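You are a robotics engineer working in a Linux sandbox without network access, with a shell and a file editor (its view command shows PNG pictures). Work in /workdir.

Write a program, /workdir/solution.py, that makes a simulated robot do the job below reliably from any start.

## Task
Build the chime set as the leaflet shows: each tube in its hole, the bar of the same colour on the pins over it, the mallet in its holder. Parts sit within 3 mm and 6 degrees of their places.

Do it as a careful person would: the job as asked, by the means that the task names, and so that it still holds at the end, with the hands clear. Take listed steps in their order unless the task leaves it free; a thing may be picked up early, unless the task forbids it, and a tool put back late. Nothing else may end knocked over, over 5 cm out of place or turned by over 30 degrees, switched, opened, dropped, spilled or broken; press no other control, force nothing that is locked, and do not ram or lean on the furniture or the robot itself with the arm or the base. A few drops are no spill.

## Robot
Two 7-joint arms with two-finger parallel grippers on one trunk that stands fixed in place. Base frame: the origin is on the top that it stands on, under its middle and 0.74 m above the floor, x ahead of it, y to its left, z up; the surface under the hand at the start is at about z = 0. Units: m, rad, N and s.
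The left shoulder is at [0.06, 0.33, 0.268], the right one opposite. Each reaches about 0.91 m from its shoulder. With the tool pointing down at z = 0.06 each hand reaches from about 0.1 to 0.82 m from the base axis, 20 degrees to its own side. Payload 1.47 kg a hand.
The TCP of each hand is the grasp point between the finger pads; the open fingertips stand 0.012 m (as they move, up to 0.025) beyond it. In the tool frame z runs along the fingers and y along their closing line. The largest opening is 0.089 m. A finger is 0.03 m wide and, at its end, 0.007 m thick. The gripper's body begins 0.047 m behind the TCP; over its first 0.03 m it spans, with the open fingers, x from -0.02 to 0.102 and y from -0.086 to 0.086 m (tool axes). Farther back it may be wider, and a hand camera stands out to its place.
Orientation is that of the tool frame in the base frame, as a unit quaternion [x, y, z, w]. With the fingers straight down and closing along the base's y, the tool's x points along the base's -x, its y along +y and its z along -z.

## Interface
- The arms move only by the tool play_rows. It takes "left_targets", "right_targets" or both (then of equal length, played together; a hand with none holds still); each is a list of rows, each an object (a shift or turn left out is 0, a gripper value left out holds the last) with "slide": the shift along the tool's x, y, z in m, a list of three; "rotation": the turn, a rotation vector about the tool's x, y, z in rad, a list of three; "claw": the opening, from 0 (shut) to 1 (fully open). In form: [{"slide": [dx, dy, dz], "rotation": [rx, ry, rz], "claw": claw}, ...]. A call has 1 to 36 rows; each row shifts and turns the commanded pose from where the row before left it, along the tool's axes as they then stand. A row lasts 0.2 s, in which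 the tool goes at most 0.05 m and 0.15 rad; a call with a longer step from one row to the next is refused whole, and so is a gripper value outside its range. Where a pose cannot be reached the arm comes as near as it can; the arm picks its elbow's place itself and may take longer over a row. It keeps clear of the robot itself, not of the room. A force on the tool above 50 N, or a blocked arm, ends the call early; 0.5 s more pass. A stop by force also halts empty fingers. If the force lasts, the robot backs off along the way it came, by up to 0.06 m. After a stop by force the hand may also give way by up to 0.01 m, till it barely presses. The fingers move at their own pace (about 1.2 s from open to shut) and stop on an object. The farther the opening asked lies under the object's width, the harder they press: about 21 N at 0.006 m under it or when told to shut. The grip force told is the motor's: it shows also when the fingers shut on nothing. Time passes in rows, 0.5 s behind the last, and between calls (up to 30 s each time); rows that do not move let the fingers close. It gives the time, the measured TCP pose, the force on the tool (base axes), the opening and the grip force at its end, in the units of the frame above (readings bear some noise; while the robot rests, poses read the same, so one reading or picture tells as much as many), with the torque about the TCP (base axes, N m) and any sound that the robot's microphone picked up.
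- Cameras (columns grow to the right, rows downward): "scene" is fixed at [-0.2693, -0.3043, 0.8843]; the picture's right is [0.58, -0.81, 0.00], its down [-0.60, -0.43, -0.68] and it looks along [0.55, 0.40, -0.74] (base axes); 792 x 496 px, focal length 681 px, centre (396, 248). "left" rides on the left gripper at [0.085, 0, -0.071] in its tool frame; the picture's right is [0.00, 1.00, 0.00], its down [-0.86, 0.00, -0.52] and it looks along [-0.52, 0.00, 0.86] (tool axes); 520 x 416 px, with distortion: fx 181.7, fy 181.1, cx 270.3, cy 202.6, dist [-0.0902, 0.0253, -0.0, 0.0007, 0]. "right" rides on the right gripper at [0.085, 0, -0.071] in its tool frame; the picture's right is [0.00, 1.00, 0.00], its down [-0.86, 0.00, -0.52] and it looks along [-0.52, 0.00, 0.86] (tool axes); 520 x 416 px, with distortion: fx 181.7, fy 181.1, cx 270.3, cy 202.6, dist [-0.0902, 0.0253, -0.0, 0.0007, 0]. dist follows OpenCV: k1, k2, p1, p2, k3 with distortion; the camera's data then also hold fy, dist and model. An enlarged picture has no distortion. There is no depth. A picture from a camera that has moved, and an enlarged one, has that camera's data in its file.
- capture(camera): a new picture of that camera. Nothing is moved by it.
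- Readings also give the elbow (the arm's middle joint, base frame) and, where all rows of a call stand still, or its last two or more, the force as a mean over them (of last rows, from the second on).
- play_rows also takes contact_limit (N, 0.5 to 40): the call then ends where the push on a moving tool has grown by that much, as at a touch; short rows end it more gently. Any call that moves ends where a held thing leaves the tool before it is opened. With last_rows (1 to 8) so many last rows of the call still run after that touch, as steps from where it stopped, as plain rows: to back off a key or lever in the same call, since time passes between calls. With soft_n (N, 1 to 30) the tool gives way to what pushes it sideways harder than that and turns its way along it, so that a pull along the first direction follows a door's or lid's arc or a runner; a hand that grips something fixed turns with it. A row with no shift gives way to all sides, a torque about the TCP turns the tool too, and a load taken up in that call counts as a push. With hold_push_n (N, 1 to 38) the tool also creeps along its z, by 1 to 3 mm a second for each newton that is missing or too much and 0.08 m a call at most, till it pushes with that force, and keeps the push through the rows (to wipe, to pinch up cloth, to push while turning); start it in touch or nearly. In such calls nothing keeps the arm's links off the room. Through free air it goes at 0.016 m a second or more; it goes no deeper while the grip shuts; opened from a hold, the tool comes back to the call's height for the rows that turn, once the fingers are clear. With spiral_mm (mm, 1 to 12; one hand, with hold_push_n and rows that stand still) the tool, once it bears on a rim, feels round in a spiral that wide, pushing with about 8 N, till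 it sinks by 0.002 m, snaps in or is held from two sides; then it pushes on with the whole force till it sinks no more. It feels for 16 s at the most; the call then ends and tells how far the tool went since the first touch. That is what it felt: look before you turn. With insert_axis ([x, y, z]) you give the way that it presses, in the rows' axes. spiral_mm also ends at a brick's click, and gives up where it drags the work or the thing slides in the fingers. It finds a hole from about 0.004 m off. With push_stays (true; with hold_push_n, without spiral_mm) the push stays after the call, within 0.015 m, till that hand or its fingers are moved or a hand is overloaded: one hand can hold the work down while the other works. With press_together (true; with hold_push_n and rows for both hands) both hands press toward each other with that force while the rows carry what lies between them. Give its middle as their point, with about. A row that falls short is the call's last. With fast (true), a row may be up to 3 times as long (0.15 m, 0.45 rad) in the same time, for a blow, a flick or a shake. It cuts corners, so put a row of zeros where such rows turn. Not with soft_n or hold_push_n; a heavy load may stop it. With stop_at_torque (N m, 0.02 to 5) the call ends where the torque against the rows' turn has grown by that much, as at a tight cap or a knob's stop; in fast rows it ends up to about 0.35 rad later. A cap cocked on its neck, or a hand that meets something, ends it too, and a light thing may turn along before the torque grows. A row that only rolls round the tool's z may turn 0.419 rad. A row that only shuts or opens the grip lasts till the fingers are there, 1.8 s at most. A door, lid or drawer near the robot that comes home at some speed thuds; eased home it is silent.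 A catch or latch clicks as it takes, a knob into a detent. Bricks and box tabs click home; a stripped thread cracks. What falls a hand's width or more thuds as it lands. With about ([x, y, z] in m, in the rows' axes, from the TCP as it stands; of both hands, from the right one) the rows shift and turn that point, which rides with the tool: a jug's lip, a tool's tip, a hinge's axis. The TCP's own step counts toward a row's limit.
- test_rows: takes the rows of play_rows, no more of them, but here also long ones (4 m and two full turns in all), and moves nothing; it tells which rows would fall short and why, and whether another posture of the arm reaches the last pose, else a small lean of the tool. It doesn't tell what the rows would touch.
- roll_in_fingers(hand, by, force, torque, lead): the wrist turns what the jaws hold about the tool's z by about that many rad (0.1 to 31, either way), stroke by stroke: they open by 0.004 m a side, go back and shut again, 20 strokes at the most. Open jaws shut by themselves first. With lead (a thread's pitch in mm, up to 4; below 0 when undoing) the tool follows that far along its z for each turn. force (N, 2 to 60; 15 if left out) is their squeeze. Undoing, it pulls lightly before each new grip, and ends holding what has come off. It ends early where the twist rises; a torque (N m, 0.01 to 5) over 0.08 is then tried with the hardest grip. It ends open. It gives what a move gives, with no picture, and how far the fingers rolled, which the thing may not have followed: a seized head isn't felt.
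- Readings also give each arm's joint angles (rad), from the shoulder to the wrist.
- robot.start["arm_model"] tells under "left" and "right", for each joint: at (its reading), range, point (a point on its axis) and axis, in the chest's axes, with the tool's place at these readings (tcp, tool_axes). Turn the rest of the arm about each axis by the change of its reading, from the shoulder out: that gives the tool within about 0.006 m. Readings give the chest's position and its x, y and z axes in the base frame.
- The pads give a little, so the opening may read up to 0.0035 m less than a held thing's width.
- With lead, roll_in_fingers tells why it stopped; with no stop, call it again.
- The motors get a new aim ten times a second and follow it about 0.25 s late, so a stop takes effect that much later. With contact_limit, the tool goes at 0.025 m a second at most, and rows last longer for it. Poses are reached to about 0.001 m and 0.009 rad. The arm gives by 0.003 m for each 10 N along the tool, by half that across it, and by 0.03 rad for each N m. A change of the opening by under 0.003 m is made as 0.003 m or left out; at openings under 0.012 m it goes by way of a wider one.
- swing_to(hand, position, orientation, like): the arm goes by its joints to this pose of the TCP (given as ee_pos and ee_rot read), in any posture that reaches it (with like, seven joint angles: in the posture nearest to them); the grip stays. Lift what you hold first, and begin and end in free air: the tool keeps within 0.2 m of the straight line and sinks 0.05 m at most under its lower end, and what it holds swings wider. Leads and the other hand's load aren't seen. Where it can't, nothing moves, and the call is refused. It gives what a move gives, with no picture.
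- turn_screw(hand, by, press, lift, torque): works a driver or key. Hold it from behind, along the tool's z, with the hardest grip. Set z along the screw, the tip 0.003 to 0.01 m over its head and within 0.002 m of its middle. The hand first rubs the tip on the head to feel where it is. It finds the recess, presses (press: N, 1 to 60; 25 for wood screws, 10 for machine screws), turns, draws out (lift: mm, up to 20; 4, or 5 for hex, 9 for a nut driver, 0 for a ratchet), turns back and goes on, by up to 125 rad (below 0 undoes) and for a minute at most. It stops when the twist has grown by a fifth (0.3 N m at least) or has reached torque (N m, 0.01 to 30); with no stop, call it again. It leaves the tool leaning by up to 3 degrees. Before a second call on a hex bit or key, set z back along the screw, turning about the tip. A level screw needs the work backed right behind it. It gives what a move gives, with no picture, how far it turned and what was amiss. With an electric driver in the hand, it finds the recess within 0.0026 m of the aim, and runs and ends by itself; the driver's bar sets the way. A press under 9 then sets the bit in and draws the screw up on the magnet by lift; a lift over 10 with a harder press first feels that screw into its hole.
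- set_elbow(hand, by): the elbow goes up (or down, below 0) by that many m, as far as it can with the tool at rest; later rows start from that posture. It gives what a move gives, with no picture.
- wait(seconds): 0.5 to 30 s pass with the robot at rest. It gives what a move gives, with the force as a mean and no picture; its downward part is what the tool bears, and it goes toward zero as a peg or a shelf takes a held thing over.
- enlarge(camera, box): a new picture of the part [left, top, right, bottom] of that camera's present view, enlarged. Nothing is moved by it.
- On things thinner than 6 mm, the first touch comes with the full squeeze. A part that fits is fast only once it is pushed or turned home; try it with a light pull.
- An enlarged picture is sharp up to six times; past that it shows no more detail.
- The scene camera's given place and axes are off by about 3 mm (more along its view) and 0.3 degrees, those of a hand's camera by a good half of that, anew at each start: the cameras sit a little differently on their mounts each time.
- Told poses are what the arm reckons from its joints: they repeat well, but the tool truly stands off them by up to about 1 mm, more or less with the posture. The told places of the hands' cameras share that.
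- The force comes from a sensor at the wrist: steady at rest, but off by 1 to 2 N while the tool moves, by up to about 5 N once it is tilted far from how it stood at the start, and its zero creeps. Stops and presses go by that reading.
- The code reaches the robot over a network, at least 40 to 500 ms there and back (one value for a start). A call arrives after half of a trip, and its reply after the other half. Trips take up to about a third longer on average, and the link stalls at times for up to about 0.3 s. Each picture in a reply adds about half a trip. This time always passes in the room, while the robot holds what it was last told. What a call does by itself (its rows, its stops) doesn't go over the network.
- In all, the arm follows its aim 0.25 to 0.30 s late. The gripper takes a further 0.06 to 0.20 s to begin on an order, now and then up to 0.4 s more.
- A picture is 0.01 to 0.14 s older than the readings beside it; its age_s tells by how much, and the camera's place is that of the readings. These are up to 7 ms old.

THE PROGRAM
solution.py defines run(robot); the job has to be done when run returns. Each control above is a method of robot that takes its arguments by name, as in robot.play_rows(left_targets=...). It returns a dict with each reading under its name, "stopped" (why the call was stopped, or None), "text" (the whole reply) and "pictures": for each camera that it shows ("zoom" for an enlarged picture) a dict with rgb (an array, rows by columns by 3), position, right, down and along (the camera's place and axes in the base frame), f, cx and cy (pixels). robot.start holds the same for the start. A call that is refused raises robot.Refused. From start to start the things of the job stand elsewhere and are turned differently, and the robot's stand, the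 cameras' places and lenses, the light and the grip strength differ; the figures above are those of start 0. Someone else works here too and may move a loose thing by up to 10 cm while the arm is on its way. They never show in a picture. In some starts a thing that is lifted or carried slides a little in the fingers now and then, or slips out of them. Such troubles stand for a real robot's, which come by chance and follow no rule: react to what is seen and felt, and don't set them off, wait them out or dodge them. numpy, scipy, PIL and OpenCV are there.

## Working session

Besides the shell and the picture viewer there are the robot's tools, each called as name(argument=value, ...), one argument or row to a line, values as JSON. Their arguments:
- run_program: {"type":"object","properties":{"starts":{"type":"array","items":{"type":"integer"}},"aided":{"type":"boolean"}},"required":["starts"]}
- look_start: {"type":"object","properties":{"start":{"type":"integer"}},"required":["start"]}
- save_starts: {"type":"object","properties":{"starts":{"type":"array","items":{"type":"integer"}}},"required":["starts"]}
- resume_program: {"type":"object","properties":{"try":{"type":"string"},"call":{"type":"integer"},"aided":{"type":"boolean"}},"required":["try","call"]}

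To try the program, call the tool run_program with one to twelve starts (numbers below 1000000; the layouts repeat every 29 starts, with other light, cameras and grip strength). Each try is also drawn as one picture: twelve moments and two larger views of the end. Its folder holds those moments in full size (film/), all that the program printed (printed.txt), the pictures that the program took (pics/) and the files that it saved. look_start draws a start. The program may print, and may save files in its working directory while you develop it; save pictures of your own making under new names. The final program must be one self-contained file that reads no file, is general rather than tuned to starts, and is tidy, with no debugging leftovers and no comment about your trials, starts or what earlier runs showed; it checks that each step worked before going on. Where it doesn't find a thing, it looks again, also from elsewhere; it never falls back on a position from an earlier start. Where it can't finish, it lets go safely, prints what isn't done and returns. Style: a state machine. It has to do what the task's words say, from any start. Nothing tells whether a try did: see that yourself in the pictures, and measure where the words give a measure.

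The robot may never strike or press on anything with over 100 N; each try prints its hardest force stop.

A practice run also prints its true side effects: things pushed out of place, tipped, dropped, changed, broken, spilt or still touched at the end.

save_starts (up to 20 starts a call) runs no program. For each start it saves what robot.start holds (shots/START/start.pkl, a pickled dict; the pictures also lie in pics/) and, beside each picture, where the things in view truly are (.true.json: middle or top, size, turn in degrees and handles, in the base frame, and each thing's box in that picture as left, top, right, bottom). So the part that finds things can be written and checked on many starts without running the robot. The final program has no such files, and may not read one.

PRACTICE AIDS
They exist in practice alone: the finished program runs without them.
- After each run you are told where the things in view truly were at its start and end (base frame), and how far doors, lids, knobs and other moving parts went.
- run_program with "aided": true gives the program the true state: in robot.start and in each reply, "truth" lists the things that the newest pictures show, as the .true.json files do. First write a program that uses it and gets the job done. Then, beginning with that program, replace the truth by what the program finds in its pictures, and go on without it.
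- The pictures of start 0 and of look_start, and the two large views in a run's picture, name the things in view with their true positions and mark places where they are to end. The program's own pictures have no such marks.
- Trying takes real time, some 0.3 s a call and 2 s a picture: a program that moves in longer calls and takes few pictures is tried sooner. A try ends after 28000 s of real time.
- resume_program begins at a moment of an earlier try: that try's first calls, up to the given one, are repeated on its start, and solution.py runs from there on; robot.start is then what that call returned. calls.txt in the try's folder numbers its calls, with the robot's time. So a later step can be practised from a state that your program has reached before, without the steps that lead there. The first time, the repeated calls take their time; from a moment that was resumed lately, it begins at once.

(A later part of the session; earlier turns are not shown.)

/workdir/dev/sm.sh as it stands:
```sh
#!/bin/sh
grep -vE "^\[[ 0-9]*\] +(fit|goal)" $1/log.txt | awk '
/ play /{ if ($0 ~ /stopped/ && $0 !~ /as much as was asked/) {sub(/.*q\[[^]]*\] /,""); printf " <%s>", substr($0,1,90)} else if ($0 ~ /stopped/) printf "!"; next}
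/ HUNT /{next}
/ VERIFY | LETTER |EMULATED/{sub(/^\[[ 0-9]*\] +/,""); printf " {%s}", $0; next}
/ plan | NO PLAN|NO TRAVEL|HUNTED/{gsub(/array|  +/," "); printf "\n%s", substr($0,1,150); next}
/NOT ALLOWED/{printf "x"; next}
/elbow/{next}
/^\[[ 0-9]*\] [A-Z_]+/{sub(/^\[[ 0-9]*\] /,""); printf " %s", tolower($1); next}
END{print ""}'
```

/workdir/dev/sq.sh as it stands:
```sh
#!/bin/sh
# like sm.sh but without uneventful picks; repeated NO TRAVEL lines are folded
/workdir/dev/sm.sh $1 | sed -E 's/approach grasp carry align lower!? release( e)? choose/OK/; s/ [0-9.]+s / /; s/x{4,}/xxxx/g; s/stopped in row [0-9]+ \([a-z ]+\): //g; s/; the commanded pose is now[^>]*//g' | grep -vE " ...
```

run_program(
  starts=[100,101,102,103,104,105,106,107,108,109,110,111],
)

```text
start 100: the program ran to its end; ended at 718 s after 478 calls; force stops 0; side effects: none; picture: runs/029_start100/film.png
truly, at the start (base frame, m): resonator tube middle [0.146, -0.149, 0.014], turned 94.0 degrees; chime bar middle [0.285, 0.407, 0.025], turned -90.0 degrees; resonator tube middle [0.309, -0.09, 0.045], turned -155.0 degrees; chime bar middle [0.285, 0.319, 0.025], turned -90.0 degrees; resonator tube middle [0.281, -0.205, 0.041], turned -156.0 degrees; chime bar middle [0.285, 0.495, 0.025], turned -90.0 degrees; resonator tube middle [0.25, -0.065, 0.036], turned -90.0 degrees; chime bar middle [0.285, 0.363, 0.025], turned -90.0 degrees; resonator tube middle [0.168, -0.017, 0.021], turned -159.0 degrees; chime bar middle [0.285, 0.451, 0.025], turned -90.0 degrees; chime mallet middle [0.34, -0.22, 0.101], turned -90.0 degrees; sliding door middle [0.54, 0.119, 0.301], slid to 0.97 (shut 0.0, open 0.97); chime set leaflet middle [0.456, 0.13, 0.149], turned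 -90.0 degrees; chime frame middle [0.285, 0.127, 0.064], turned -90.0 degrees; chime work board middle [0.285, 0.13, 0.026], turned -90.0 degrees
truly, at the end (base frame, m): resonator tube middle [0.285, 0.227, 0.061], turned -90.0 degrees; chime bar middle [0.286, 0.228, 0.107], turned -90.0 degrees; resonator tube middle [0.286, 0.184, 0.065], turned 157.0 degrees; chime bar middle [0.286, 0.182, 0.107], turned -90.0 degrees; resonator tube middle [0.285, 0.138, 0.069], turned -158.0 degrees; chime bar middle [0.285, 0.137, 0.107], turned -90.0 degrees; resonator tube middle [0.285, 0.092, 0.074], turned -163.0 degrees; chime bar middle [0.285, 0.093, 0.107], turned -90.0 degrees; resonator tube middle [0.286, 0.048, 0.077], turned 125.0 degrees; chime bar middle [0.285, 0.049, 0.107], turned -90.0 degrees; chime mallet middle [0.336, -0.011, 0.146], turned -105.0 degrees; chime frame middle [0.285, 0.127, 0.064], turned -90.0 degrees; sliding door middle [0.54, 0.119, 0.301], slid to 0.97 (shut 0.0, open 0.97); chime set leaflet middle [0.456, 0.13, 0.149], turned -90.0 degrees
truly, parts that move: sliding door slides from 0 (shut) to 970 (open) mm: 970 at the start, 970 to 970 on the way, 970 at the end
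The chime set is built.

start 101: the program ran to its end; ended at 432 s after 295 calls; force stops 0; side effects: none; picture: runs/029_start101/film.png
truly, at the start (base frame, m): resonator tube middle [0.235, -0.13, 0.05], turned -90.0 degrees; chime bar middle [0.285, 0.407, 0.025], turned -90.0 degrees; resonator tube middle [0.349, -0.085, 0.045], turned 10.0 degrees; chime bar middle [0.285, 0.319, 0.025], turned -90.0 degrees; resonator tube middle [0.263, -0.235, 0.041], turned 37.0 degrees; chime bar middle [0.285, 0.495, 0.025], turned -90.0 degrees; resonator tube middle [0.286, -0.057, 0.036], turned 144.0 degrees; chime bar middle [0.285, 0.363, 0.025], turned -90.0 degrees; resonator tube middle [0.401, -0.144, 0.021], turned -144.0 degrees; chime bar middle [0.285, 0.451, 0.025], turned -90.0 degrees; chime mallet middle [0.34, -0.22, 0.101], turned -90.0 degrees; sliding door middle [0.54, 0.119, 0.301], slid to 0.97 (shut 0.0, open 0.97); chime set leaflet middle [0.456, 0.13, 0.149], turned -90.0 degrees; chime frame middle [0.285, 0.127, 0.064], turned -90.0 degrees; chime work board middle [0.285, 0.13, 0.026], turned -90.0 degrees
truly, at the end (base frame, m): resonator tube middle [0.286, 0.229, 0.061], turned -125.0 degrees; chime bar middle [0.285, 0.228, 0.107], turned -90.0 degrees; resonator tube middle [0.285, 0.183, 0.065], turned -49.0 degrees; chime bar middle [0.284, 0.183, 0.107], turned -90.0 degrees; resonator tube middle [0.285, 0.139, 0.069], turned 9.0 degrees; chime bar middle [0.286, 0.138, 0.107], turned -90.0 degrees; resonator tube middle [0.285, 0.093, 0.074], turned 103.0 degrees; chime bar middle [0.285, 0.093, 0.107], turned -90.0 degrees; resonator tube middle [0.284, 0.048, 0.077], turned -53.0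 degrees; chime bar middle [0.285, 0.047, 0.107], turned -90.0 degrees; chime mallet middle [0.334, -0.009, 0.146], turned -105.0 degrees; chime frame middle [0.285, 0.127, 0.064], turned -90.0 degrees; sliding door middle [0.54, 0.119, 0.301], slid to 0.97 (shut 0.0, open 0.97); chime set leaflet middle [0.456, 0.13, 0.149], turned -90.0 degrees
truly, parts that move: sliding door slides from 0 (shut) to 970 (open) mm: 970 at the start, 970 to 970 on the way, 970 at the end
The chime set is built.

start 102: the program ran to its end; ended at 468 s after 315 calls; force stops 0; side effects: none; picture: runs/029_start102/film.png
truly, at the start (base frame, m): resonator tube middle [0.169, -0.108, 0.038], turned 57.0 degrees; chime bar middle [0.285, 0.407, 0.025], turned -90.0 degrees; resonator tube middle [0.338, -0.058, 0.045], turned -23.0 degrees; chime bar middle [0.285, 0.319, 0.025], turned -90.0 degrees; resonator tube middle [0.262, -0.279, 0.029], turned -34.0 degrees; chime bar middle [0.285, 0.495, 0.025], turned -90.0 degrees; resonator tube middle [0.144, -0.043, 0.014], turned -86.0 degrees; chime bar middle [0.285, 0.363, 0.025], turned -90.0 degrees; resonator tube middle [0.317, -0.171, 0.033], turned -175.0 degrees; chime bar middle [0.285, 0.451, 0.025], turned -90.0 degrees; chime mallet middle [0.34, -0.22, 0.101], turned -90.0 degrees; sliding door middle [0.54, 0.119, 0.301], slid to 0.97 (shut 0.0, open 0.97); chime set leaflet middle [0.456, 0.13, 0.149], turned -90.0 degrees; chime frame middle [0.285, 0.127, 0.064], turned -90.0 degrees; chime work board middle [0.285, 0.13, 0.026], turned -90.0 degrees
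truly, at the end (base frame, m): resonator tube middle [0.286, 0.227, 0.061], turned 14.0 degrees; chime bar middle [0.285, 0.228, 0.107], turned -90.0 degrees; resonator tube middle [0.285, 0.183, 0.065], turned -108.0 degrees; chime bar middle [0.285, 0.183, 0.107], turned -90.0 degrees; resonator tube middle [0.285, 0.138, 0.069], turned -33.0 degrees; chime bar middle [0.286, 0.138, 0.107], turned -90.0 degrees; resonator tube middle [0.285, 0.093, 0.074], turned 123.0 degrees; chime bar middle [0.286, 0.093, 0.107], turned -90.0 degrees; resonator tube middle [0.286, 0.048, 0.077], turned 124.0 degrees; chime bar middle [0.285, 0.048, 0.107], turned -90.0 degrees; chime mallet middle [0.334, -0.01, 0.146], turned -105.0 degrees; chime frame middle [0.285, 0.127, 0.064], turned -90.0 degrees; sliding door middle [0.54, 0.119, 0.301], slid to 0.97 (shut 0.0, open 0.97); chime set leaflet middle [0.456, 0.13, 0.149], turned -90.0 degrees
truly, parts that move: sliding door slides from 0 (shut) to 970 (open) mm: 970 at the start, 970 to 970 on the way, 970 at the end
The chime set is built.

start 103: the program ran to its end; ended at 648 s after 493 calls; force stops 0; side effects: none; picture: runs/029_start103/film.png
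truly, at the start (base frame, m): resonator tube middle [0.139, -0.152, 0.014], turned 86.0 degrees; chime bar middle [0.285, 0.357, 0.025], turned -90.0 degrees; resonator tube middle [0.372, -0.129, 0.045], turned -177.0 degrees; chime bar middle [0.285, 0.269, 0.025], turned -90.0 degrees; resonator tube middle [0.286, -0.328, 0.029], turned 40.0 degrees; chime bar middle [0.285, 0.445, 0.025], turned -90.0 degrees; resonator tube middle [0.168, -0.117, 0.024], turned 159.0 degrees; chime bar middle [0.285, 0.313, 0.025], turned -90.0 degrees; resonator tube middle [0.33, -0.195, 0.033], turned -90.0 degrees; chime bar middle [0.285, 0.401, 0.025], turned -90.0 degrees; chime mallet middle [0.34, -0.27, 0.101], turned -90.0 degrees; sliding door middle [0.54, 0.069, 0.301], slid to 0.97 (shut 0.0, open 0.97); chime set leaflet middle [0.457, 0.114, 0.149], turned -90.0 degrees; chime frame middle [0.285, 0.077, 0.064], turned -90.0 degrees; chime work board middle [0.285, 0.08, 0.026], turned -90.0 degrees
truly, at the end (base frame, m): resonator tube middle [0.284, 0.177, 0.061], turned -153.0 degrees; chime bar middle [0.285, 0.178, 0.107], turned -90.0 degrees; resonator tube middle [0.285, 0.134, 0.065], turned 179.0 degrees; chime bar middle [0.285, 0.133, 0.107], turned -90.0 degrees; resonator tube middle [0.284, 0.089, 0.069], turned 50.0 degrees; chime bar middle [0.285, 0.088, 0.107], turned -90.0 degrees; resonator tube middle [0.285, 0.042, 0.074], turned 101.0 degrees; chime bar middle [0.285, 0.043, 0.107], turned -90.0 degrees; resonator tube middle [0.285, -0.002, 0.077], turned -120.0 degrees; chime bar middle [0.286, -0.002, 0.107], turned -90.0 degrees; chime mallet middle [0.335, -0.06, 0.146], turned -164.0 degrees
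truly, parts that move: sliding door slides from 0 (shut) to 970 (open) mm: 970 at the start, 970 to 970 on the way, 970 at the end
The chime set is built.

start 104: the program ran to its end; ended at 586 s after 404 calls; force stops 0; side effects: none; picture: runs/029_start104/film.png
truly, at the start (base frame, m): resonator tube middle [0.165, -0.095, 0.038], turned 5.0 degrees; chime bar middle [0.285, 0.407, 0.025], turned -90.0 degrees; resonator tube middle [0.308, -0.055, 0.045], turned -45.0 degrees; chime bar middle [0.285, 0.319, 0.025], turned -90.0 degrees; resonator tube middle [0.264, -0.239, 0.041], turned 144.0 degrees; chime bar middle [0.285, 0.495, 0.025], turned -90.0 degrees; resonator tube middle [0.382, -0.135, 0.036], turned -24.0 degrees; chime bar middle [0.285, 0.363, 0.025], turned -90.0 degrees; resonator tube middle [0.301, -0.134, 0.033], turned -54.0 degrees; chime bar middle [0.285, 0.451, 0.025], turned -90.0 degrees; chime mallet middle [0.34, -0.22, 0.101], turned -90.0 degrees; sliding door middle [0.54, 0.119, 0.301], slid to 0.97 (shut 0.0, open 0.97); chime set leaflet middle [0.456, 0.13, 0.149], turned -90.0 degrees; chime frame middle [0.285, 0.127, 0.064], turned -90.0 degrees; chime work board middle [0.285, 0.13, 0.026], turned -90.0 degrees
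truly, at the end (base frame, m): resonator tube middle [0.285, 0.228, 0.061], turned -42.0 degrees; chime bar middle [0.285, 0.228, 0.107], turned -90.0 degrees; resonator tube middle [0.285, 0.182, 0.065], turned -89.0 degrees; chime bar middle [0.285, 0.183, 0.107], turned -90.0 degrees; resonator tube middle [0.285, 0.138, 0.069], turned 146.0 degrees; chime bar middle [0.285, 0.138, 0.107], turned -90.0 degrees; resonator tube middle [0.286, 0.092, 0.074], turned -23.0 degrees; chime bar middle [0.285, 0.093, 0.107], turned -90.0 degrees; resonator tube middle [0.285, 0.047, 0.077], turned -102.0 degrees; chime bar middle [0.286, 0.048, 0.107], turned -90.0 degrees; chime mallet middle [0.334, -0.011, 0.146], turned -162.0 degrees; chime frame middle [0.285, 0.127, 0.064], turned -90.0 degrees; sliding door middle [0.54, 0.119, 0.301], slid to 0.97 (shut 0.0, open 0.97); chime set leaflet middle [0.456, 0.13, 0.149], turned -90.0 degrees
truly, parts that move: sliding door slides from 0 (shut) to 970 (open) mm: 970 at the start, 970 to 970 on the way, 970 at the end
The chime set is built.

start 105: the program ran to its end; ended at 377 s after 302 calls; force stops 0; side effects: none; picture: runs/029_start105/film.png
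truly, at the start (base frame, m): resonator tube middle [0.235, -0.08, 0.05], turned -90.0 degrees; chime bar middle [0.285, 0.457, 0.025], turned -90.0 degrees; resonator tube middle [0.335, -0.02, 0.045], turned -90.0 degrees; chime bar middle [0.285, 0.369, 0.025], turned -90.0 degrees; resonator tube middle [0.187, -0.158, 0.041], turned 38.0 degrees; chime bar middle [0.285, 0.545, 0.025], turned -90.0 degrees; resonator tube middle [0.223, -0.029, 0.036], turned -108.0 degrees; chime bar middle [0.285, 0.413, 0.025], turned -90.0 degrees; resonator tube middle [0.287, -0.058, 0.033], turned 121.0 degrees; chime bar middle [0.285, 0.501, 0.025], turned -90.0 degrees; chime mallet middle [0.34, -0.17, 0.101], turned -90.0 degrees; sliding door middle [0.54, 0.169, 0.301], slid to 0.97 (shut 0.0, open 0.97); chime set leaflet middle [0.46, 0.168, 0.149], turned -90.0 degrees; chime frame middle [0.285, 0.177, 0.064], turned -90.0 degrees; chime work board middle [0.285, 0.18, 0.026], turned -90.0 degrees
truly, at the end (base frame, m): resonator tube middle [0.286, 0.278, 0.061], turned -132.0 degrees; chime bar middle [0.285, 0.278, 0.107], turned -90.0 degrees; resonator tube middle [0.285, 0.234, 0.065], turned -148.0 degrees; chime bar middle [0.286, 0.233, 0.107], turned -90.0 degrees; resonator tube middle [0.286, 0.187, 0.069], turned -9.0 degrees; chime bar middle [0.285, 0.188, 0.107], turned -90.0 degrees; resonator tube middle [0.286, 0.144, 0.074], turned -168.0 degrees; chime bar middle [0.285, 0.143, 0.107], turned -90.0 degrees; resonator tube middle [0.285, 0.098, 0.077], turned 72.0 degrees; chime bar middle [0.286, 0.098, 0.107], turned -90.0 degrees; chime mallet middle [0.335, 0.04, 0.146], turned -120.0 degrees; chime frame middle [0.285, 0.177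, 0.064], turned -90.0 degrees; sliding door middle [0.54, 0.169, 0.301], slid to 0.97 (shut 0.0, open 0.97); chime set leaflet middle [0.46, 0.168, 0.149], turned -90.0 degrees; chime work board middle [0.285, 0.18, 0.026], turned -90.0 degrees
truly, parts that move: sliding door slides from 0 (shut) to 970 (open) mm: 970 at the start, 970 to 970 on the way, 970 at the end
The chime set is built.

start 106: the program ran to its end; ended at 547 s after 350 calls; force stops 0; side effects: none; picture: runs/029_start106/film.png
truly, at the start (base frame, m): resonator tube middle [0.148, -0.107, 0.038], turned -56.0 degrees; chime bar middle [0.285, 0.407, 0.025], turned -90.0 degrees; resonator tube middle [0.354, -0.089, 0.045], turned -124.0 degrees; chime bar middle [0.285, 0.319, 0.025], turned -90.0 degrees; resonator tube middle [0.224, -0.303, 0.014], turned -5.0 degrees; chime bar middle [0.285, 0.495, 0.025], turned -90.0 degrees; resonator tube middle [0.224, -0.075, 0.036], turned 176.0 degrees; chime bar middle [0.285, 0.363, 0.025], turned -90.0 degrees; resonator tube middle [0.292, -0.079, 0.033], turned 0.0 degrees; chime bar middle [0.285, 0.451, 0.025], turned -90.0 degrees; chime mallet middle [0.34, -0.22, 0.101], turned -90.0 degrees; sliding door middle [0.54, 0.119, 0.301], slid to 0.97 (shut 0.0, open 0.97); chime set leaflet middle [0.456, 0.13, 0.149], turned -90.0 degrees; chime frame middle [0.285, 0.127, 0.064], turned -90.0 degrees; chime work board middle [0.285, 0.13, 0.026], turned -90.0 degrees
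truly, at the end (base frame, m): resonator tube middle [0.286, 0.228, 0.061], turned -93.0 degrees; chime bar middle [0.286, 0.228, 0.107], turned -89.0 degrees; resonator tube middle [0.285, 0.182, 0.065], turned 179.0 degrees; chime bar middle [0.285, 0.183, 0.107], turned -90.0 degrees; resonator tube middle [0.286, 0.138, 0.069], turned 118.0 degrees; chime bar middle [0.284, 0.139, 0.107], turned -90.0 degrees; resonator tube middle [0.285, 0.093, 0.074], turned 157.0 degrees; chime bar middle [0.285, 0.093, 0.107], turned -90.0 degrees; resonator tube middle [0.286, 0.049, 0.077], turned -41.0 degrees; chime bar middle [0.285, 0.047, 0.107], turned -90.0 degrees; chime mallet middle [0.336, -0.011, 0.146], turned -105.0 degrees; chime frame middle [0.285, 0.127, 0.064], turned -90.0 degrees; sliding door middle [0.54, 0.119, 0.301], slid to 0.97 (shut 0.0, open 0.97); chime set leaflet middle [0.456, 0.13, 0.149], turned -90.0 degrees
truly, parts that move: sliding door slides from 0 (shut) to 970 (open) mm: 970 at the start, 970 to 970 on the way, 970 at the end
The chime set is built.

start 107: the program ran to its end; ended at 486 s after 349 calls; force stops 0; side effects: none; picture: runs/029_start107/film.png
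truly, at the start (base frame, m): resonator tube middle [0.137, -0.13, 0.038], turned -33.0 degrees; chime bar middle [0.285, 0.407, 0.025], turned -90.0 degrees; resonator tube middle [0.31, -0.059, 0.045], turned -167.0 degrees; chime bar middle [0.285, 0.319, 0.025], turned -90.0 degrees; resonator tube middle [0.261, -0.177, 0.041], turned -161.0 degrees; chime bar middle [0.285, 0.495, 0.025], turned -90.0 degrees; resonator tube middle [0.158, 0.078, 0.014], turned 66.0 degrees; chime bar middle [0.285, 0.363, 0.025], turned -90.0 degrees; resonator tube middle [0.403, -0.146, 0.021], turned -69.0 degrees; chime bar middle [0.285, 0.451, 0.025], turned -90.0 degrees; chime mallet middle [0.34, -0.22, 0.101], turned -90.0 degrees; sliding door middle [0.54, 0.119, 0.301], slid to 0.97 (shut 0.0, open 0.97); chime set leaflet middle [0.456, 0.13, 0.149], turned -90.0 degrees; chime frame middle [0.285, 0.127, 0.064], turned -90.0 degrees; chime work board middle [0.285, 0.13, 0.026], turned -90.0 degrees
truly, at the end (base frame, m): resonator tube middle [0.286, 0.228, 0.061], turned -124.0 degrees; chime bar middle [0.285, 0.228, 0.107], turned -90.0 degrees; resonator tube middle [0.285, 0.183, 0.065], turned 143.0 degrees; chime bar middle [0.286, 0.183, 0.107], turned -90.0 degrees; resonator tube middle [0.285, 0.138, 0.069], turned 158.0 degrees; chime bar middle [0.285, 0.138, 0.107], turned -90.0 degrees; resonator tube middle [0.286, 0.093, 0.074], turned 86.0 degrees; chime bar middle [0.285, 0.093, 0.107], turned -90.0 degrees; resonator tube middle [0.285, 0.047, 0.077], turned 21.0 degrees; chime bar middle [0.285, 0.048, 0.107], turned -90.0 degrees; chime mallet middle [0.335, -0.01, 0.146], turned -164.0 degrees; chime frame middle [0.285, 0.127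, 0.064], turned -90.0 degrees; sliding door middle [0.54, 0.119, 0.301], slid to 0.97 (shut 0.0, open 0.97); chime set leaflet middle [0.456, 0.13, 0.149], turned -90.0 degrees
truly, parts that move: sliding door slides from 0 (shut) to 970 (open) mm: 970 at the start, 970 to 970 on the way, 970 at the end
The chime set is built.

start 108: the program ran to its end; ended at 558 s after 419 calls; force stops 0; side effects: none; picture: runs/029_start108/film.png
truly, at the start (base frame, m): resonator tube middle [0.149, -0.108, 0.038], turned 107.0 degrees; chime bar middle [0.285, 0.407, 0.025], turned -90.0 degrees; resonator tube middle [0.37, -0.055, 0.045], turned 12.0 degrees; chime bar middle [0.285, 0.319, 0.025], turned -90.0 degrees; resonator tube middle [0.155, -0.22, 0.014], turned 89.0 degrees; chime bar middle [0.285, 0.495, 0.025], turned -90.0 degrees; resonator tube middle [0.282, -0.124, 0.036], turned -88.0 degrees; chime bar middle [0.285, 0.363, 0.025], turned -90.0 degrees; resonator tube middle [0.402, -0.164, 0.021], turned -157.0 degrees; chime bar middle [0.285, 0.451, 0.025], turned -90.0 degrees; chime mallet middle [0.34, -0.22, 0.101], turned -90.0 degrees; sliding door middle [0.54, 0.119, 0.301], slid to 0.97 (shut 0.0, open 0.97); chime set leaflet middle [0.456, 0.13, 0.149], turned -90.0 degrees; chime frame middle [0.285, 0.127, 0.064], turned -90.0 degrees; chime work board middle [0.285, 0.13, 0.026], turned -90.0 degrees
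truly, at the end (base frame, m): resonator tube middle [0.285, 0.228, 0.061], turned 81.0 degrees; chime bar middle [0.285, 0.228, 0.107], turned -90.0 degrees; resonator tube middle [0.285, 0.183, 0.065], turned 58.0 degrees; chime bar middle [0.285, 0.183, 0.107], turned -90.0 degrees; resonator tube middle [0.286, 0.138, 0.069], turned -28.0 degrees; chime bar middle [0.286, 0.138, 0.107], turned -90.0 degrees; resonator tube middle [0.286, 0.093, 0.074], turned -134.0 degrees; chime bar middle [0.285, 0.094, 0.107], turned -90.0 degrees; resonator tube middle [0.286, 0.048, 0.077], turned -167.0 degrees; chime bar middle [0.285, 0.048, 0.107], turned -90.0 degrees; chime mallet middle [0.333, -0.01, 0.146], turned 157.0 degrees; chime frame middle [0.285, 0.127, 0.064], turned -90.0 degrees; sliding door middle [0.54, 0.119, 0.301], slid to 0.97 (shut 0.0, open 0.97); chime set leaflet middle [0.456, 0.13, 0.149], turned -90.0 degrees
truly, parts that move: sliding door slides from 0 (shut) to 970 (open) mm: 970 at the start, 970 to 970 on the way, 970 at the end
The chime set is built.

start 109: the program ran to its end; ended at 853 s after 555 calls; force stops 0; side effects: none; picture: runs/029_start109/film.png
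truly, at the start (base frame, m): resonator tube middle [0.229, -0.108, 0.05], turned 8.0 degrees; chime bar middle [0.285, 0.407, 0.025], turned -90.0 degrees; resonator tube middle [0.335, -0.07, 0.045], turned -90.0 degrees; chime bar middle [0.285, 0.319, 0.025], turned -90.0 degrees; resonator tube middle [0.25, -0.263, 0.041], turned -4.0 degrees; chime bar middle [0.285, 0.495, 0.025], turned -90.0 degrees; resonator tube middle [0.299, -0.134, 0.036], turned 87.0 degrees; chime bar middle [0.285, 0.363, 0.025], turned -90.0 degrees; resonator tube middle [0.409, -0.116, 0.014], turned 138.0 degrees; chime bar middle [0.285, 0.451, 0.025], turned -90.0 degrees; chime mallet middle [0.34, -0.22, 0.101], turned -90.0 degrees; sliding door middle [0.54, 0.119, 0.301], slid to 0.97 (shut 0.0, open 0.97); chime set leaflet middle [0.456, 0.13, 0.149], turned -90.0 degrees; chime frame middle [0.285, 0.127, 0.064], turned -90.0 degrees; chime work board middle [0.285, 0.13, 0.026], turned -90.0 degrees
truly, at the end (base frame, m): resonator tube middle [0.284, 0.229, 0.061], turned -18.0 degrees; chime bar middle [0.283, 0.229, 0.107], turned -90.0 degrees; resonator tube middle [0.284, 0.184, 0.065], turned -138.0 degrees; chime bar middle [0.284, 0.185, 0.107], turned -90.0 degrees; resonator tube middle [0.285, 0.139, 0.069], turned 14.0 degrees; chime bar middle [0.284, 0.139, 0.107], turned -90.0 degrees; resonator tube middle [0.285, 0.094, 0.074], turned 41.0 degrees; chime bar middle [0.285, 0.094, 0.107], turned -89.0 degrees; resonator tube middle [0.409, -0.116, 0.014], turned 138.0 degrees; chime bar middle [0.285, 0.451, 0.025], turned -90.0 degrees; chime mallet middle [0.337, -0.008, 0.146], turned -105.0 degrees; chime frame middle [0.284, 0.128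, 0.064], turned -90.0 degrees; sliding door middle [0.54, 0.119, 0.301], slid to 0.97 (shut 0.0, open 0.97); chime set leaflet middle [0.456, 0.13, 0.149], turned -90.0 degrees
truly, parts that move: sliding door slides from 0 (shut) to 970 (open) mm: 970 at the start, 970 to 970 on the way, 970 at the end
Not in place: blue tube, blue bar.

start 110: the program ran to its end; ended at 519 s after 386 calls; force stops 0; side effects: none; picture: runs/029_start110/film.png
truly, at the start (base frame, m): resonator tube middle [0.135, -0.118, 0.038], turned 77.0 degrees; chime bar middle [0.285, 0.407, 0.025], turned -90.0 degrees; resonator tube middle [0.335, -0.07, 0.045], turned -90.0 degrees; chime bar middle [0.285, 0.319, 0.025], turned -90.0 degrees; resonator tube middle [0.256, -0.181, 0.041], turned -166.0 degrees; chime bar middle [0.285, 0.495, 0.025], turned -90.0 degrees; resonator tube middle [0.282, -0.112, 0.036], turned 87.0 degrees; chime bar middle [0.285, 0.363, 0.025], turned -90.0 degrees; resonator tube middle [0.147, -0.023, 0.014], turned 58.0 degrees; chime bar middle [0.285, 0.451, 0.025], turned -90.0 degrees; chime mallet middle [0.34, -0.22, 0.101], turned -90.0 degrees; sliding door middle [0.54, 0.119, 0.301], slid to 0.97 (shut 0.0, open 0.97); chime set leaflet middle [0.456, 0.13, 0.149], turned -90.0 degrees; chime frame middle [0.285, 0.127, 0.064], turned -90.0 degrees; chime work board middle [0.285, 0.13, 0.026], turned -90.0 degrees
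truly, at the end (base frame, m): resonator tube middle [0.285, 0.228, 0.061], turned -2.0 degrees; chime bar middle [0.285, 0.228, 0.107], turned -90.0 degrees; resonator tube middle [0.285, 0.182, 0.065], turned -135.0 degrees; chime bar middle [0.285, 0.182, 0.107], turned -90.0 degrees; resonator tube middle [0.286, 0.138, 0.069], turned -152.0 degrees; chime bar middle [0.286, 0.138, 0.107], turned -90.0 degrees; resonator tube middle [0.285, 0.093, 0.074], turned 42.0 degrees; chime bar middle [0.286, 0.093, 0.107], turned -90.0 degrees; resonator tube middle [0.285, 0.047, 0.077], turned 164.0 degrees; chime bar middle [0.286, 0.048, 0.107], turned -90.0 degrees; chime mallet middle [0.335, -0.011, 0.146], turned -173.0 degrees; chime frame middle [0.285, 0.127, 0.064], turned -90.0 degrees; sliding door middle [0.54, 0.119, 0.301], slid to 0.97 (shut 0.0, open 0.97); chime set leaflet middle [0.456, 0.13, 0.149], turned -90.0 degrees
truly, parts that move: sliding door slides from 0 (shut) to 970 (open) mm: 970 at the start, 970 to 970 on the way, 970 at the end
The chime set is built.

start 111: the program ran to its end; ended at 825 s after 465 calls; force stops 0; side effects: none; picture: runs/029_start111/film.png
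truly, at the start (base frame, m): resonator tube middle [0.185, -0.18, 0.05], turned -90.0 degrees; chime bar middle [0.235, 0.357, 0.025], turned -90.0 degrees; resonator tube middle [0.254, -0.112, 0.045], turned -16.0 degrees; chime bar middle [0.235, 0.269, 0.025], turned -90.0 degrees; resonator tube middle [0.206, -0.289, 0.041], turned -166.0 degrees; chime bar middle [0.235, 0.445, 0.025], turned -90.0 degrees; resonator tube middle [0.37, -0.273, 0.014], turned -104.0 degrees; chime bar middle [0.235, 0.313, 0.025], turned -90.0 degrees; resonator tube middle [0.137, -0.14, 0.033], turned 170.0 degrees; chime bar middle [0.235, 0.401, 0.025], turned -90.0 degrees; chime mallet middle [0.29, -0.27, 0.101], turned -90.0 degrees; sliding door middle [0.49, 0.069, 0.301], slid to 0.97 (shut 0.0, open 0.97); chime set leaflet middle [0.407, 0.08, 0.149], turned -90.0 degrees; chime frame middle [0.235, 0.077, 0.064], turned -90.0 degrees; chime work board middle [0.235, 0.08, 0.026], turned -90.0 degrees
truly, at the end (base frame, m): resonator tube middle [0.235, 0.178, 0.061], turned -96.0 degrees; chime bar middle [0.235, 0.178, 0.107], turned -90.0 degrees; resonator tube middle [0.235, 0.134, 0.065], turned -60.0 degrees; chime bar middle [0.235, 0.134, 0.107], turned -90.0 degrees; resonator tube middle [0.235, 0.088, 0.069], turned -129.0 degrees; chime bar middle [0.234, 0.088, 0.107], turned -90.0 degrees; resonator tube middle [0.235, 0.043, 0.074], turned 96.0 degrees; chime bar middle [0.235, 0.043, 0.107], turned -90.0 degrees; resonator tube middle [0.236, -0.002, 0.077], turned 105.0 degrees; chime bar middle [0.235, -0.002, 0.107], turned -90.0 degrees; chime mallet middle [0.287, -0.059, 0.146], turned -175.0 degrees
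truly, parts that move: sliding door slides from 0 (shut) to 970 (open) mm: 970 at the start, 970 to 970 on the way, 970 at the end
The chime set is built.
```

```bash
cd /workdir; ls; wc -l src/*; dev/sq.sh runs/029_start109 | cut -c1-250 | head -120
```

```text
dev
mk.sh
pics
runs
shots
solution.py
src
start0
view
  219 src/a_geometry.py
  255 src/b_things.py
  199 src/c_vision.py
  200 src/d_arm.py
  501 src/e_planner.py
  427 src/f_job.py
 1801 total
 find_frame survey choose
[ 226 173] NO PLAN blue tube [ 426.3 -102.5 16.2] z[46.8 32.8 4.8] yaw-50.2 19.7s
[ 227 173] NO PLAN to rescue blue tube {VERIFY v37 n4 blue tube q0.87 2}
[ 316 214] HUNTED blue tube [ 141. -241.7 16.1] z[46.8 32.8 5. ] yaw-50.0 [] [] choosexxxx
[ 334 233] NO PLAN blue tube [ 426.6 -102.2 16.1] z[46.7 32.8 5. ] yaw-50.0 18.2s
[ 336 233] NO PLAN to rescue blue tube {VERIFY v45 n4 blue tube q0.87 5}
[ 468 273] HUNTED blue tube [ 140.9 -241.4 16.1] z[46.7 32.8 4.9] yaw-50.0 [] [] choosexxxx
[ 488 292] NO PLAN blue tube [ 426.6 -101.9 16.1] z[46.7 32.9 4.9] yaw-50.0 20.5s
[ 490 292] NO PLAN to rescue blue tube {VERIFY v53 n4 blue tube q0.87 6}
[ 601 333] HUNTED blue tube [ 140.7 -241.9 16.2] z[46.8 32.7 4.8] yaw-46.8 [] [] choosexxxx
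[ 620 353] NO PLAN blue tube [ 426.3 -102.4 16.2] z[46.8 32.7 4.8] yaw-46.8 18.7s
[ 621 353] NO PLAN to rescue blue tube {VERIFY v61 n4 blue tube q0.86 5}
[ 697 392] HUNTED blue tube [ 140.7 -241.9 16.1] z[46.8 32.7 4.9] yaw-50.2 [] [] choosexxxx
[ 761 413] plan orange bar left seat at[364.3 324. 42.6] [ 0 0 -14] w26/38 c8.2 m12 approach grasp carry align lower align lower align lower align lower align lower align recover {VERIFY v80 n4 orange bar q0.98 11}
[ 931 558] HUNTED orange bar [ 0.4 27.9 99.2] z[ 4.8 57.1 0.1] yaw175.2 [] [] choose
[ 935 558] NO PLAN orange bar [285.7 167.2 99.2] z[ 4.7 57.1 0.1] yaw175.3 3.8s
[1066 665] plan orange bar left RESCUE aside None at[217.2 170.3 127.7] [175 0 0] c6.3 approach grasp carry set_down! recoverxxxx {VERIFY v101 n4 orange bar q0.91 0}
[1180 744] HUNTED orange bar [ -28.3 -263.7 17.3] z[-0. -0. 57.3] yaw171.1 [] [] choose
[1182 744] plan orange bar right seat at[ 257.3 -124.4 38. ] [171 0 0] w26/38 c2.2 m12 approach grasp carry align {LETTER orange bar 0.05} carry align hand_over carry align lower release choose
[1270 816] plan mallet right seat at[ 340.7 -219.4 186.2] [-165 0 0] w24/36 c0.0 m12 approach grasp carry align lower nestle release choose check finish
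```

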